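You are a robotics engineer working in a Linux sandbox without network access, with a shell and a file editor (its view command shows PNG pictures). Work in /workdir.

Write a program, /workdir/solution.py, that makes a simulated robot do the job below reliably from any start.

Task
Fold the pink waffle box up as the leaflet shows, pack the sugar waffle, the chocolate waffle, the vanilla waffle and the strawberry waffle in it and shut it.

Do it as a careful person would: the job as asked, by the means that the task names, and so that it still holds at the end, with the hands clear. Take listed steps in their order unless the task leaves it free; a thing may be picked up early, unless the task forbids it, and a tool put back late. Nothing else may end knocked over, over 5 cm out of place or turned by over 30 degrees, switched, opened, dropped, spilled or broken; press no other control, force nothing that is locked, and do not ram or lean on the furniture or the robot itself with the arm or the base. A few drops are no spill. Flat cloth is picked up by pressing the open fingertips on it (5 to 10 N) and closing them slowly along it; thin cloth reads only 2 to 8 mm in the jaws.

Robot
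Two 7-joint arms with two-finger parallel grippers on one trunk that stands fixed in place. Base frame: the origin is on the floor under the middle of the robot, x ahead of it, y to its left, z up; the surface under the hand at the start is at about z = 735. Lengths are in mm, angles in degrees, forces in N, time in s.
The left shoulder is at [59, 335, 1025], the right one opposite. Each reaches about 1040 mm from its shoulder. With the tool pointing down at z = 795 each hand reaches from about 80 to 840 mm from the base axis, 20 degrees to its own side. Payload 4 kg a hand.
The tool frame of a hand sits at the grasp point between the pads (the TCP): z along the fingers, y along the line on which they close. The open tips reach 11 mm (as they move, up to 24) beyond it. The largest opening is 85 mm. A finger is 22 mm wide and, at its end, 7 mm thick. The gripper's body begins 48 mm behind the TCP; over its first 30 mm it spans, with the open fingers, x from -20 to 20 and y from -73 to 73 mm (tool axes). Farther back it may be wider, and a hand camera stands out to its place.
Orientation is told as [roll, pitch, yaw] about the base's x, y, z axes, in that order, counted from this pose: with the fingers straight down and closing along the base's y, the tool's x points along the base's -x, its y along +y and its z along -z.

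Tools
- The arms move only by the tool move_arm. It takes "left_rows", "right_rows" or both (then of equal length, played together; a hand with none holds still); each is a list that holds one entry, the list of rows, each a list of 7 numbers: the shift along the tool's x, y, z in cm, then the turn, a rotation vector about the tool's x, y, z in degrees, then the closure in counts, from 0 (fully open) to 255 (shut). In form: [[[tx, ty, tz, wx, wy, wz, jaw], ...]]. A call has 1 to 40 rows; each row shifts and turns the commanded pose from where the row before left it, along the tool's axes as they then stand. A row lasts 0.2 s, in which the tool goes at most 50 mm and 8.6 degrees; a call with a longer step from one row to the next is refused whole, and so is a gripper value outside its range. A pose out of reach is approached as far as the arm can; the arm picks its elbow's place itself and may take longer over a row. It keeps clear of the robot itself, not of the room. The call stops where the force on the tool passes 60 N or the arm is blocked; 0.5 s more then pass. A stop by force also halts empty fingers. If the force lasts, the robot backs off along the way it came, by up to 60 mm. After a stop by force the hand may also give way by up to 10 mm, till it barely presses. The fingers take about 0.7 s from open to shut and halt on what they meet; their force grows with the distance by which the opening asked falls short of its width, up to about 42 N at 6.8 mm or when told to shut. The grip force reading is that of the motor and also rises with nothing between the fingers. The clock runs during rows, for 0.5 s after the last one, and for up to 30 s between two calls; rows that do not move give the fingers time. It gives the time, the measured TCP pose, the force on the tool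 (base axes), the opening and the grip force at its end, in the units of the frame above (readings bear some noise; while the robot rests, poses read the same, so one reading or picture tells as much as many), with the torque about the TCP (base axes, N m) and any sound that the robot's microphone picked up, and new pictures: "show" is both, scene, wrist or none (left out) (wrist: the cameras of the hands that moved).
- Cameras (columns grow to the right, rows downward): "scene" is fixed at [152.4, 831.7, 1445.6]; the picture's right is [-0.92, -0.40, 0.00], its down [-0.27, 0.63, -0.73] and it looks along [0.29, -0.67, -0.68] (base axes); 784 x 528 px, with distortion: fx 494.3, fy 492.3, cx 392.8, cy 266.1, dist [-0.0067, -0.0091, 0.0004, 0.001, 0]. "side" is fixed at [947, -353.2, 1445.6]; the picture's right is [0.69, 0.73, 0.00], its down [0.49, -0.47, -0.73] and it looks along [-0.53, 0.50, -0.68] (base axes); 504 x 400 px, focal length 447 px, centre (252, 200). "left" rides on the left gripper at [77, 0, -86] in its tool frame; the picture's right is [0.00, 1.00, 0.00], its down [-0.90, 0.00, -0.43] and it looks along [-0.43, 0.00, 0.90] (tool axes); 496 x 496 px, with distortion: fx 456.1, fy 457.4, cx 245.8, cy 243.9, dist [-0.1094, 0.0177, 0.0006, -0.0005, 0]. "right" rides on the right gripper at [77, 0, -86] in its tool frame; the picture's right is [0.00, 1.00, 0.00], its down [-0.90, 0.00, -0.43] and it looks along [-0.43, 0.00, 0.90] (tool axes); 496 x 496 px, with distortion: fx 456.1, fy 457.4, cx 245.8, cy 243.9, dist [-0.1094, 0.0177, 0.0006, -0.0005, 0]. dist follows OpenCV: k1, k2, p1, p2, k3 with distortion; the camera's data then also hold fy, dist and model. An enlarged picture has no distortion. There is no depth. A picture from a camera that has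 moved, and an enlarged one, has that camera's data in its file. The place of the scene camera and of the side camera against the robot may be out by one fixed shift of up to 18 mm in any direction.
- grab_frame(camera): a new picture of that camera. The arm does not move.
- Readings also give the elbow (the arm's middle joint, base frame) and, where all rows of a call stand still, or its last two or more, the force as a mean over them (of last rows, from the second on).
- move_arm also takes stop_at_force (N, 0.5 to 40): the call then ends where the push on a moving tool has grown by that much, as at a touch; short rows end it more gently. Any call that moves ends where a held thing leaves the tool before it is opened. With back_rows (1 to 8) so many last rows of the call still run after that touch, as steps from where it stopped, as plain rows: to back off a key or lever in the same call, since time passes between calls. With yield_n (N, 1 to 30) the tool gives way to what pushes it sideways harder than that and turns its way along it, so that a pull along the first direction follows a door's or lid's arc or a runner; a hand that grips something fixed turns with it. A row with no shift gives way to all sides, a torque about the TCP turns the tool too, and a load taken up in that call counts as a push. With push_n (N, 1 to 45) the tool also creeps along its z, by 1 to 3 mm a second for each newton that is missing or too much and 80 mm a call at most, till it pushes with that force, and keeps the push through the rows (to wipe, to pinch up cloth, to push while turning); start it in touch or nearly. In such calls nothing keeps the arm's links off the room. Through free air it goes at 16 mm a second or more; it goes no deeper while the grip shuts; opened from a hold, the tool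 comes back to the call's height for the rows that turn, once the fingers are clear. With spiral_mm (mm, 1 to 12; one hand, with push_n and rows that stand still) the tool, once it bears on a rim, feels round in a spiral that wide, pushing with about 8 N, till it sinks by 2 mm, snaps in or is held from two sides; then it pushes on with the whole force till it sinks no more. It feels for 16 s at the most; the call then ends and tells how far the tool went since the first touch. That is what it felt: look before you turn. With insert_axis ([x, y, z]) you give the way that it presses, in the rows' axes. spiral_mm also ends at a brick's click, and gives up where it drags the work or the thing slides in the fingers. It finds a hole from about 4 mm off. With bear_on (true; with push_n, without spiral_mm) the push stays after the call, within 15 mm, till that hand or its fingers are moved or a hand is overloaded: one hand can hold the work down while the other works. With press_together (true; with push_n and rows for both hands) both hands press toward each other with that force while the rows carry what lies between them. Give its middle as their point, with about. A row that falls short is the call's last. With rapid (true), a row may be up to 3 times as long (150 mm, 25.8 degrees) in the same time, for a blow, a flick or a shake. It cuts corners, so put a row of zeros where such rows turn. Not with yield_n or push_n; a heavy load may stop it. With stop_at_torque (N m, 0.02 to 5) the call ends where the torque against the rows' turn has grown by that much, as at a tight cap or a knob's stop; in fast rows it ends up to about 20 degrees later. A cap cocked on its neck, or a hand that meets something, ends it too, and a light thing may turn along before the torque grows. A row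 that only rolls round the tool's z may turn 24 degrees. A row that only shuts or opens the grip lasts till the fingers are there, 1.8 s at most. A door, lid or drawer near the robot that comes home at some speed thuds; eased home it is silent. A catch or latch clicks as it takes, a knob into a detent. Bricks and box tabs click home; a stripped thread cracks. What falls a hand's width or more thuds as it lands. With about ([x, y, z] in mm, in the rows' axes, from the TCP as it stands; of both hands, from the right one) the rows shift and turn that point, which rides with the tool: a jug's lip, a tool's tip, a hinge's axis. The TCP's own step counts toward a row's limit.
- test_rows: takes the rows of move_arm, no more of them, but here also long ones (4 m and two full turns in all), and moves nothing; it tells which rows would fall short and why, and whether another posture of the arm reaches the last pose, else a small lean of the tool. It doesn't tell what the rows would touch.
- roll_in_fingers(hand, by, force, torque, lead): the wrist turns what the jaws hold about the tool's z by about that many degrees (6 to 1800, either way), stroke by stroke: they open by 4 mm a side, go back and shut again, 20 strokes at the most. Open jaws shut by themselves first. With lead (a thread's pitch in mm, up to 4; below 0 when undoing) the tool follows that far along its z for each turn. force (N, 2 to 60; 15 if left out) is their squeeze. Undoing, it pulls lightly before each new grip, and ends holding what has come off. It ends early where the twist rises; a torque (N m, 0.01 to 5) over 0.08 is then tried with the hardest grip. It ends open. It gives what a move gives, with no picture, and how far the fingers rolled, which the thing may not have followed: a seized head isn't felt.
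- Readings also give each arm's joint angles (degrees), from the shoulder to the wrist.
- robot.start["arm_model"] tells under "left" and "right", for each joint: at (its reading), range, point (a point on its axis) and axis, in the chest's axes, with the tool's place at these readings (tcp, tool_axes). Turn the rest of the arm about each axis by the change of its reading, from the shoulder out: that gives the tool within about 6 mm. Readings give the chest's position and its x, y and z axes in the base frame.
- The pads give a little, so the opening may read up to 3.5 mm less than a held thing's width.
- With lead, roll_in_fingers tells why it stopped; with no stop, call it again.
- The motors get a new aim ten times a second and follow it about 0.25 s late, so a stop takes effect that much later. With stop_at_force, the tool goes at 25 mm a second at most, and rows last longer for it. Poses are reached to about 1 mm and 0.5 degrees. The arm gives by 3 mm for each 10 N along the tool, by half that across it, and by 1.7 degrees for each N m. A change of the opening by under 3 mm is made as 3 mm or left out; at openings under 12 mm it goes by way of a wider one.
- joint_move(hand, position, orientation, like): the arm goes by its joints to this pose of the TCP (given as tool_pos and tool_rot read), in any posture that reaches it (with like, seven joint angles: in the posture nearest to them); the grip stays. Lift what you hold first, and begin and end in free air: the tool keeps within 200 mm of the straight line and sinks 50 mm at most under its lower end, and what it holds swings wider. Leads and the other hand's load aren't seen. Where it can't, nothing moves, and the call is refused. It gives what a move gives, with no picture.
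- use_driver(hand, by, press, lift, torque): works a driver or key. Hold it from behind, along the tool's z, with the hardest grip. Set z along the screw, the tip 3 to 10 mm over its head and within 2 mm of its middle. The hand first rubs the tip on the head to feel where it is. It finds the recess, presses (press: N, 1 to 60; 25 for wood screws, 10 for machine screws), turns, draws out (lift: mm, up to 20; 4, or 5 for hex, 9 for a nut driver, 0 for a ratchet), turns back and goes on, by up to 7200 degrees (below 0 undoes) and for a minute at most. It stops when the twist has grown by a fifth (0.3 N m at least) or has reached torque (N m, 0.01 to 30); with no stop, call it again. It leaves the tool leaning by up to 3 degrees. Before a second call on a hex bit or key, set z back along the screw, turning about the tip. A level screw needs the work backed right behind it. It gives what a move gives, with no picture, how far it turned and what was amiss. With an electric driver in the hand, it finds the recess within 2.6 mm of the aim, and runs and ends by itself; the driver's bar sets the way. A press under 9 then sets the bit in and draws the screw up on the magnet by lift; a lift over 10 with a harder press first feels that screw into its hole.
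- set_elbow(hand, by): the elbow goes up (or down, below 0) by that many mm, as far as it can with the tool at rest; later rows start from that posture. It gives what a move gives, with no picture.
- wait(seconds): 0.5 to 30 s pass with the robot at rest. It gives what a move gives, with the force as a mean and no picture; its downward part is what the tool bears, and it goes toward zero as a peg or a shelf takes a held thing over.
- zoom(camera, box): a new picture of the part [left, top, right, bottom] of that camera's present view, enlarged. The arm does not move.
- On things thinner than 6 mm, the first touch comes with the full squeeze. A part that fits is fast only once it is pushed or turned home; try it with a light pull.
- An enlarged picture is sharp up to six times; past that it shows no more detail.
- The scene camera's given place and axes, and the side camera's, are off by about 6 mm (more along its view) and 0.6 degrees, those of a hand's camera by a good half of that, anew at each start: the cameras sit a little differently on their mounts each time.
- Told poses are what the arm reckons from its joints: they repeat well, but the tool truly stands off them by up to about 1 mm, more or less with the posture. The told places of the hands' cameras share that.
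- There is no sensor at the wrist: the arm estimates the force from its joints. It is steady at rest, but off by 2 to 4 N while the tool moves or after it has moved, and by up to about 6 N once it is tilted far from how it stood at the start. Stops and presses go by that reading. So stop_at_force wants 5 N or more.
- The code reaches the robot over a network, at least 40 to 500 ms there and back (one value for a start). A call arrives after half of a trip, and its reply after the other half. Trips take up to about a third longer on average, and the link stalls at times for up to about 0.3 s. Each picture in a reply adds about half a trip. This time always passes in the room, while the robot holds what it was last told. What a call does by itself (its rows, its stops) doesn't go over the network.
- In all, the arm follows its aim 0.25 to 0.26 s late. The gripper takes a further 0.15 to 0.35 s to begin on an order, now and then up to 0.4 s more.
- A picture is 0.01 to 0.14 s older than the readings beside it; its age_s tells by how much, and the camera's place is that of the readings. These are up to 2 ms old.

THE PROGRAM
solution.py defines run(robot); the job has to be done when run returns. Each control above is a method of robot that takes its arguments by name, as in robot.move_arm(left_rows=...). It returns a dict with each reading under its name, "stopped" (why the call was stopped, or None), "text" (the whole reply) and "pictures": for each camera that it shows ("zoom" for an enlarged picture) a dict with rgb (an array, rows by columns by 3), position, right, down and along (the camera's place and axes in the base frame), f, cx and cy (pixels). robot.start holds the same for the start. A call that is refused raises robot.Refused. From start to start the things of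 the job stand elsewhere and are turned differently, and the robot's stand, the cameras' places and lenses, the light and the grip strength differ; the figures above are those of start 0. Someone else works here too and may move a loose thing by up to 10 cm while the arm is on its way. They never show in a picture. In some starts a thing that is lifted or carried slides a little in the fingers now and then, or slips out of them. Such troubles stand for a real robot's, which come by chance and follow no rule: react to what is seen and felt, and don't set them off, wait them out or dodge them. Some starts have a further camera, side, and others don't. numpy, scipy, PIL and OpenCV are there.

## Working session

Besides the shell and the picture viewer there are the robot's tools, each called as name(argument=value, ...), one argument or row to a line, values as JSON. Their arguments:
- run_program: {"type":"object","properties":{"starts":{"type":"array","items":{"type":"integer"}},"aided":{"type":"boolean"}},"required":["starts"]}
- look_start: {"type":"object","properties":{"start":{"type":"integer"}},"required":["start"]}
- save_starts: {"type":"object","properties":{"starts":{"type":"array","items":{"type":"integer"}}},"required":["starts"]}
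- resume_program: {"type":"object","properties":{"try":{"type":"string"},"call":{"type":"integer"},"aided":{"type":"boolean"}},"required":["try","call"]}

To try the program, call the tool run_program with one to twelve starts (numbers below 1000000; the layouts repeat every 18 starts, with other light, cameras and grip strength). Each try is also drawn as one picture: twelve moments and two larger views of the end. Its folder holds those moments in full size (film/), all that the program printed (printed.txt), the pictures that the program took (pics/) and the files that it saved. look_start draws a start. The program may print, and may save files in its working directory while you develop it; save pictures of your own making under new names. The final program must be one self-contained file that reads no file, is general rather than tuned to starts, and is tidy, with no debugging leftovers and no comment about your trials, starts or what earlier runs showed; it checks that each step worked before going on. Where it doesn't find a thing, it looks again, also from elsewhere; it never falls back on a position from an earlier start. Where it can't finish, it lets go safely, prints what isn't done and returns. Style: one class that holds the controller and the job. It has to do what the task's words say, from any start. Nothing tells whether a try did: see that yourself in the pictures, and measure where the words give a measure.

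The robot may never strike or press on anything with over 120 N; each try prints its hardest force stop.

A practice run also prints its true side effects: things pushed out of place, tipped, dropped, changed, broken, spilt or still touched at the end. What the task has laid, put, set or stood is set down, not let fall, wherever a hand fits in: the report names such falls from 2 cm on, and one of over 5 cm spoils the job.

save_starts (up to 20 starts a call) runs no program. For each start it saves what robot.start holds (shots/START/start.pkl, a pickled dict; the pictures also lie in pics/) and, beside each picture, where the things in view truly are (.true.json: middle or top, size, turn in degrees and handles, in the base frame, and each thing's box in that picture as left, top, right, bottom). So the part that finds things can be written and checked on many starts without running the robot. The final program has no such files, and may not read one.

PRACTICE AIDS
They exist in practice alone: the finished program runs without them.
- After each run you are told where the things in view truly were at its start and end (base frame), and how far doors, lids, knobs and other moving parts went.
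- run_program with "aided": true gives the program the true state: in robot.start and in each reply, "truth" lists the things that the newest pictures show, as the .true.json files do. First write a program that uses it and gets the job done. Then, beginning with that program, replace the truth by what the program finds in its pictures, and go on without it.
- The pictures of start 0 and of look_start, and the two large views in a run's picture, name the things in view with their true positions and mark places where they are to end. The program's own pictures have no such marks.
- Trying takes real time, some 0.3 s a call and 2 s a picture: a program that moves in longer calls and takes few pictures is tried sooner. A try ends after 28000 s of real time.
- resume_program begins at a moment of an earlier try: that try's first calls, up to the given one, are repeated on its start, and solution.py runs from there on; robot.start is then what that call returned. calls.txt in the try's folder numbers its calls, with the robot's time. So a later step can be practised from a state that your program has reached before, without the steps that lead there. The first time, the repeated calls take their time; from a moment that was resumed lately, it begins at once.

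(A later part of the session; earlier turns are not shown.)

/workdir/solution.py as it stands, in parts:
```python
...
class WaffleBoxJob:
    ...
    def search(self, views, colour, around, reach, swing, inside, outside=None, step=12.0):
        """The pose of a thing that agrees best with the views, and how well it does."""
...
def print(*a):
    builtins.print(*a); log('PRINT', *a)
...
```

```bash
cd /workdir && rm -rf src_v9 && cp -r src src_v9 && python3 build.py final && cat src/e_lid.py src/f_pack.py && python3 - <<'E'
import ast,re
t=open('/workdir/solution.py').read(); tree=ast.parse(t)
names=[n.name for n in ast.walk(tree) if isinstance(n,ast.FunctionDef)]+[x.id for n in tree.body if isinstance(n,ast.Assign) for tg in n.targets for x in ast.walk(tg) if isinstance(x,ast.Name)]
print('unused',[n for n in names if len(re.findall(r'\b'+n+r'\b',t))<2]); print(len(t.split('\n')),'lines; longest',max(map(len,t.split('\n'))))
print([l for l in t.split('\n') if re.search(r'open\(|truth|debug|trial|pickle',l)])
E
```

```text
    def take_body(self, lean):
        """Takes the box by its far wall, with this lean, to rock its body about the back crease.

        Gives a function for the left hand's pose, of the floor's angle and of how far the hand is raised.
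        """
        axes, hinge = self.axes(270, 0, lean), self.at(0, HALF_Y, CARD / 2)
        place = self.at(HALF_X, 60, 20) - tip_reach(0.0) * axes[:, 2]

        def pose(angle, raised=0.0):
            swing = turn(axes[:, 1], -angle)
            return hinge + swing @ (place - hinge) + raised * UP, swing @ axes

        first = pose(self.angles["floor"])
        self.travel(RIGHT, self.at(-20, -350, 235), self.axes(-90, 0, -35), FULL_OPENING)
        self.approach(LEFT, *first, 30.0)
        self.move(LEFT, [(*first, 0.0)] * 5)
        return pose

    def make_back(self):
        """Folds the back wall against the ears, with the table behind it; the box is left resting on its flat lid.

        The left hand rocks the body up and keeps the crease down, and the right one pushes the floor fully upright.
        """
        pose = self.take_body(-43.0)
        clear, home = (self.tip_at(self.at(0, y, 115), self.axes(-90, 0, -35), FULL_OPENING) for y in (-110.0, HALF_Y - 4.0))
        self.move(LEFT, [pose(*stop) for stop in np.linspace((self.angles["floor"], 0.0), (90.0, -9.0), 24)])
        self.move(RIGHT, [clear])
        self.move(RIGHT, [home], step=10.0)
        self.rest(8.0)
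        self.move(RIGHT, [clear], step=20.0)
        self.move(LEFT, [pose(*stop) for stop in np.linspace((90.0, -9.0), (44.0, 0.0), 12)])
        self.move(LEFT, [(*pose(44.0), 30.0)] * 4 + [pose(44.0, 75.0)])

    def set_upright(self):
        if self.angles["floor"] > 20.0:
            pose = self.take_body(-10.0)
            self.move(LEFT, [pose(angle) for angle in np.linspace(self.angles["floor"], 0.0, 12)])
            self.move(LEFT, [(*pose(0.0), 30.0)] * 4 + [pose(0.0, 75.0)])

    def hold_lid(self, x, y, against, aside):
        """Holds the lid down with the right hand, once the left one has gone aside to this place and yaw."""
        if self.angles["back wall"] > 20.0:
            self.make_back()
            self.check(ON_LID)
        self.travel(LEFT, self.at(*aside[:2], 95), self.axes(aside[2]), 55.0, height=70.0)
        self.hold(RIGHT, x, y, self.axes(-90, 0, -36), against=against)

    def make_wing(self, side):
        middle = LID_Y + 95.0
        self.hold_lid(-62 if side > 0 else 25, middle - 10, (0 if side > 0 else 3, 0), (side * 175, middle, 0))
        self.fold_flap(LEFT, (side * LID_HALF_X, middle), (side, 0), WING, 155.0, 0.0, opening=55.0)

    def make_flap(self):
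        """Creases the lid's flap only so far that it still springs against the front wall, which keeps the lid shut."""
        self.hold_lid(0, 195, (0, 3), (0, 370, 270))
        self.fold_flap(LEFT, (0, LID_Y + LID), (0, 1), FLAP, 103.0, 270.0)

    def lid_pusher(self, angle, gap=0.0):
        """The pose in which the left hand's front finger holds the lid at this angle to the table.

        Up to 90 degrees the back wall swings with the lid. Toward the end the finger comes straight down,
        and the hand's other finger passes behind the back wall, with this gap.
        """
        lean, opening = 33.0, 76.0
        axes = self.axes(180, 0, lean)
        wall, reach = min(angle, 90.0), opening * cos(lean) - 1.0 - gap
        radius = min(140.0, reach / max(-cos(angle), 1e-6))
        contact = np.array([HALF_Y + WALL * cos(wall) + radius * cos(angle) + sin(angle),
                            CARD / 2 + WALL * sin(wall) + radius * sin(angle) - cos(angle)])
        corner = opening / 2 + PAD_THICKNESS * (angle < 180.0 - lean)
        middle = contact + corner * np.array([cos(lean), -sin(lean)])
        return self.at(0, *middle) - tip_reach(opening) * axes[:, 2], axes, opening

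    def flap_pusher(self, lid, slope, radius=28.0):
        """The pose in which the right hand's fingertips hold the flap at this slope, with the lid this far open."""
        lean = 28.0
        axes = self.axes(-90, 0, -lean)
        root = np.array([HALF_Y - LID * cos(lid), CARD / 2 + WALL + LID * sin(lid)])
        contact = root - radius * np.array([cos(slope), sin(slope)]) - [1.0, 0.0]
        middle = contact - PAD_HALF_WIDTH * np.array([cos(lean), sin(lean)])
        return self.at(0, *middle) - tip_reach(FULL_OPENING) * axes[:, 2], axes

    def shut_lid(self):
        """Brings the lid over, tucks its flap in behind the front wall and presses it home."""
        self.hold(RIGHT, 0, -HALF_Y + 1.0, self.axes(-90, 0, -28), push=12.0, level=WALL - 1, height=90.0)
        place, axes, opening = self.lid_pusher(22.0)
        self.travel(LEFT, place + self.along(0, 50, 0), axes, opening, height=190.0)
        self.move(LEFT, [self.lid_pusher(a, 4.0) for a in np.arange(22.0, 123.0, 4.0)])
        self.lift_off(RIGHT)
        self.move(RIGHT, [self.flap_pusher(24.0, 10.0, 75.0)])
        self.move(LEFT, [self.lid_pusher(a, 4.0) for a in np.arange(126.0, 157.0, 3.0)] + [self.lid_pusher(156.0)])
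        self.move(RIGHT, [self.flap_pusher(24.0, slope) for slope in np.arange(10.0, 91.0, 5.0)] + [self.flap_pusher(22.0, 88.0, 27.0)])
        for lid, radius in ((20.0, 30.0), (16.0, 30.0), (13.0, 24.0), (10.0, 16.0)):
            self.move(LEFT, [self.lid_pusher(180.0 - lid)])
            self.move(RIGHT, [self.flap_pusher(lid, 88.0, radius)])
        self.angles["flap"] = 85.0
        self.shift(RIGHT, self.along(0, -70, 30))
        self.move(LEFT, [self.lid_pusher(a) for a in np.arange(172.0, 186.0, 2.0)], stop_at_force=12.0)
        self.rest(6.0)
        self.shift(LEFT, self.along(0, 10, 20), step=5.0)

    # ---------------------------------------------------------------- packing

    def look_down(self, point, height=190.0):
        """A view from the right hand's camera, straight down on a point, or as near to that as the left hand allows."""
        y = min(point[1] - 30.0, self.aim[LEFT][0][1] - 215.0)
        self.travel(RIGHT, np.array([point[0], y, TABLE + height]), attitude(-90, 0, -25), FULL_OPENING)
        return self.take(RIGHT)[0]

    def seek_waffle(self, flavour, places):
        """Looks at these places, then all round the tray, till it finds a waffle; gives its pose and its top's height."""
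        around = [self.tray[:2] + offset for offset in ((0, 0), (0, 180), (0, -150), (120, 0), (-80, 0))]
        for place in list(places) + around + [self.box[:2]]:
            view = self.look_down(place, 230.0)
            for pose, top, kind in self.find_waffles(view, place):
                if kind == flavour:
                    self.locate_tray([view])
                    flat = WAFFLE[2] + (4.0 if on_tray(self.tray, pose) else CARD if self.in_box(pose, 0.0) else 0.0)
                    return pose, top if top > flat + 8.0 else flat
        raise RuntimeError(f"the {flavour} waffle is not to be found")

    def in_box(self, pose, size=WAFFLE):
        """Whether a rectangle of this half size around a pose lies within the walls."""
        corners = within(self.box, placed(pose, grid([-1, 1], [-1, 1], [0]) * size))
        return bool(np.all(np.abs(corners[:, :2]) < (HALF_X, HALF_Y)))

    def waffle_near(self, place, top, leeway):
        """The pose, the top and the flavour of the waffle that the right hand's camera shows this near to a place."""
        for waffle in self.find_waffles(self.take(RIGHT)[0], place, top, reach=90.0):
            if np.linalg.norm(waffle[0][:2] - place[:2]) < leeway:
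                return waffle
        raise RuntimeError("the waffle is not where it should be")

    def grip(self):
        """Closes the right hand on a waffle, so that it is held lightly and steadily."""
        place, axes = self.aim[RIGHT]
        opening = GRIP_OPENING
        for _ in range(6):
            self.move(RIGHT, [(place, axes, 56.0)])
            self.move(RIGHT, [(place, axes, opening)])
            width = self.reading["right_width"]
            self.rest(0.5)
            steady, squeeze = abs(self.reading["right_width"] - width) < 1.0, self.reading["right_gripper_force"]
            if steady and LIGHT_GRIP[0] < squeeze < LIGHT_GRIP[1]:
                self.carrying = True
                return
            opening += -0.8 if steady and squeeze <= LIGHT_GRIP[0] else 0.5
        raise RuntimeError("the fingers get no hold of the waffle")

    def draw_off_wall(self, pose, top):
        """Slides a waffle toward the middle of the box, with the fingertips resting on it."""
        place = np.array([*pose[:2], TABLE + top])
        inward = self.at(0, 0, top) - place
        self.travel(RIGHT, *self.tip_at(place + 35.0 * UP, attitude(-45 + wrap(pose[2] - 45, 180)), 30.0), 30.0, height=70.0)
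        self.shift(RIGHT, -37.0 * UP, step=3.0, stop_at_force=6.0)
        self.shift(RIGHT, 25.0 * inward / np.linalg.norm(inward), step=5.0, stop_at_force=8.0)
        self.shift(RIGHT, 50.0 * UP)

    def pick(self, flavour, pose, top):
        """Takes a waffle by its long sides, as far down as the fingers get; gives how far their tips are below its top."""
        def grasp(tips):
            return self.tip_at(np.array([*pose[:2], TABLE + tips]), attitude(-45 + wrap(pose[2] + 45, 180)), 50.0)

        opening, bite = (61.0, 6.0) if self.in_box(pose, 0.0) else (64.0, 15.0)
        self.travel(RIGHT, *grasp(top + 45.0), opening, height=70.0)
        pose, top, kind = self.waffle_near(pose, top, 25.0)
        if kind != flavour:
            raise RuntimeError(f"the {flavour} waffle is not where it should be")
        if not self.move(RIGHT, [grasp(top + 20.0), grasp(top + 8.0)], stop_at_force=10.0):
            raise RuntimeError(f"the fingers met something over the {flavour} waffle")
        pose, *_ = self.waffle_near(pose, top, 8.0)
        if not self.move(RIGHT, [grasp(top + 6.0), grasp(top - bite)], step=4.0, stop_at_force=7.0):
            self.shift(RIGHT, 2.0 * UP)
            bite = grasp(top)[0][2] - self.aim[RIGHT][0][2]
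            if bite < 4.0:
                raise RuntimeError(f"the fingers met something at the {flavour} waffle")
        self.grip()
        return bite

    def carry(self, x, y):
        """Takes the waffle to just over a place in the box, keeping it as low as the walls allow."""
        height = SHIFTING_HEIGHT if self.in_box((*self.aim[RIGHT][0][:2], 0.0), 0.0) else CARRYING_HEIGHT
        for _ in range(3):
            before = self.box
            self.shift(RIGHT, (TABLE + height + tip_reach(50.0) - self.aim[RIGHT][0][2]) * UP, step=20.0)
            self.travel(RIGHT, *self.tip_at(self.at(x, y, height), self.axes(0), 50.0), height=0.0)
            free = self.shift(RIGHT, (SHIFTING_HEIGHT - height) * UP, stop_at_force=7.0)
            self.locate_box(self.take())
            if free and np.linalg.norm(self.box - before) < 6.0:
                return
            height = CARRYING_HEIGHT
        raise RuntimeError("the way into the box is not free")

    def lay(self, flavour, bite):
        """Carries the waffle over its bed, sees how it sits in the fingers by now, and sets it down."""
        x, y, lean = BEDS[flavour]
        self.carry(x, y)
        pose, top, _ = self.waffle_near(self.aim[RIGHT][0], SHIFTING_HEIGHT + bite, 25.0)
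        x -= (pose[:2] - self.aim[RIGHT][0][:2]) @ self.along(1, 0, 0)[:2]
        down = max(LOWEST_HEIGHT, CARD + WAFFLE[2] - (top - SHIFTING_HEIGHT))
        way = [self.tip_at(self.at(x, y, tips), self.axes(0, 0, lean), 50.0) for tips in (SHIFTING_HEIGHT, down + 20.0, down)]
        self.move(RIGHT, way[:2], step=20.0)
        self.move(RIGHT, way[2:], step=4.0, stop_at_force=7.0)
        self.carrying = False
        self.move(RIGHT, [(*self.aim[RIGHT], 58.0)])
        self.shift(RIGHT, -70.0 * self.aim[RIGHT][1][:, 2])

    def packed(self):
        """The flavours of the waffles that lie flat in their beds."""
        view, flat = self.look_down(self.at(0, 0, 0)), CARD + WAFFLE[2]
        return {flavour for pose, top, flavour in self.find_waffles(view, self.box, flat, reach=130.0)
                if self.in_box(pose) and top < flat + 8.0 and np.linalg.norm(pose[:2] - self.at(*BEDS[flavour])[:2]) < 15.0}

    def pack(self):
        """Packs the waffles one by one. One that is moved or slips, even into the box, is looked for and taken again."""
        tries, places = dict.fromkeys(BEDS, 0), []
        while True:
            packed = self.packed()
            left = [flavour for flavour in BEDS if flavour not in packed]
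            if not left:
                return
            flavour = min(left, key=lambda flavour: tries[flavour] // 3)
            tries[flavour] += 1
            if tries[flavour] > 3:
                raise RuntimeError(f"the {flavour} waffle did not get into the box")
            try:
                pose, top = self.seek_waffle(flavour, places)
                if self.in_box(pose, 0.0) and not self.in_box(pose, FINGER_ROOM):
                    self.draw_off_wall(pose, top)
                    self.check()
                else:
                    self.lay(flavour, self.pick(flavour, pose, top))
                    places = []
            except RuntimeError as trouble:
                places = [self.aim[RIGHT][0][:2]]
                self.recover(trouble)
                self.check()
unused ['run', '__init__']
1326 lines; longest 143
[]
```

```bash
cd /workdir && wc -l solution.py && python3 -c "import ast;ast.parse(open('solution.py').read());print('ok')" && md5sum solution.py && head -60 solution.py
```

```text
1325 solution.py
ok
677363d4c118dded996fd0e05a23a65f  solution.py
"""Folds a roll-front waffle box from its flat blank, packs four waffles in it and shuts it.

Box frame: origin on the table under the middle of the box's floor, y from the front wall to the lid,
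x across and away from the robot, z up. A pose on the table is (x, y, yaw).
Lengths are in mm, angles in degrees, forces in N.
"""
import re

import cv2
import numpy as np
from scipy.optimize import least_squares
from scipy.spatial.distance import cdist
from scipy.spatial.transform import Rotation

LEFT, RIGHT = "left", "right"
ACROSS, UP = np.array([1.0, 0.0, 0.0]), np.array([0.0, 0.0, 1.0])
TOOL_DOWN = np.diag([-1.0, 1.0, -1.0])
TABLE = 735.0

# The arms and their grippers.
FULL_OPENING = 85.0
PAD_HALF_WIDTH, PAD_THICKNESS = 11.0, 6.5
GIVE_SIDEWAYS, GIVE_DOWN = 0.7, 0.6
WRIST_TO_TCP, SHORTEST_REACH, LONGEST_REACH = 309.5, 252.0, 700.0
PRESSING_REACH, PRESSING_MOMENT = 835.0, 25000.0
MIDDLE_YAW = {LEFT: 120.0, RIGHT: -100.0}

# How far the mount of a fixed camera and that of a hand's camera may be off: shifts, then turns.
MOUNT_DOUBT = (np.array([6.0, 6.0, 8.0, 0.3, 0.3, 0.3]), np.array([1.5, 1.5, 2.0, 0.15, 0.15, 0.15]))

# The redness and the yellowness of the table and of the card, and how far the card's colour shows beyond its edges.
WOOD, PINK = (0.37, 0.6), (0.42, 0.02)
FRINGE = 1.7

# The blank, measured between the middles of its creases.
CARD = 2.0
HALF_X, HALF_Y = 106.3, 85.5
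WALL, RIM, INNER = 48.5, 5.7, 45.5
EAR_Y = 82.7
LID, LID_HALF_X, WING, FLAP = 161.5, 102.0, 38.5, 40.0
LID_Y = HALF_Y + WALL


def strip(root, end, length):
    """The outline of a panel with these half widths at its crease and at its end."""
    return np.array([(-root, 0.0), (root, 0.0), (end, length), (-end, length)])


FRONT_EAR = np.array([(1.2, 0.0), (45.6, 0.0), (45.6, 40.0), (35.2, 58.3), (1.2, 58.3)])
BACK_EAR = np.array([(1.2, 0.0), (45.6, 0.0), (45.6, 37.0), (35.6, 54.6), (1.2, 54.6)])
WING_OUTLINE = np.array([(4.5, 0.0), (157.0, 0.0), (139.6, 39.8), (51.5, 39.8), (34.0, 31.0), (19.5, 20.3), (10.0, 10.0)])

# Each panel: the one it hangs on, its crease's place and heading there, and its outline (x along the crease).
# The floor and the back wall hang on the crease between them, and their angles count from the table.
PANELS = {
    "floor": (None, (0.0, HALF_Y), 180.0, strip(HALF_X, HALF_X, 2 * HALF_Y)),
    "far wall": ("floor", (-HALF_X, HALF_Y), 90.0, strip(EAR_Y, EAR_Y, 47.7)),
    "near wall": ("floor", (HALF_X, HALF_Y), -90.0, strip(EAR_Y, EAR_Y, 47.7)),
    "far front ear": ("far wall", (EAR_Y, 0.0), -90.0, FRONT_EAR * (-1, 1)),
    "far back ear": ("far wall", (-EAR_Y, 0.0), 90.0, BACK_EAR),
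```

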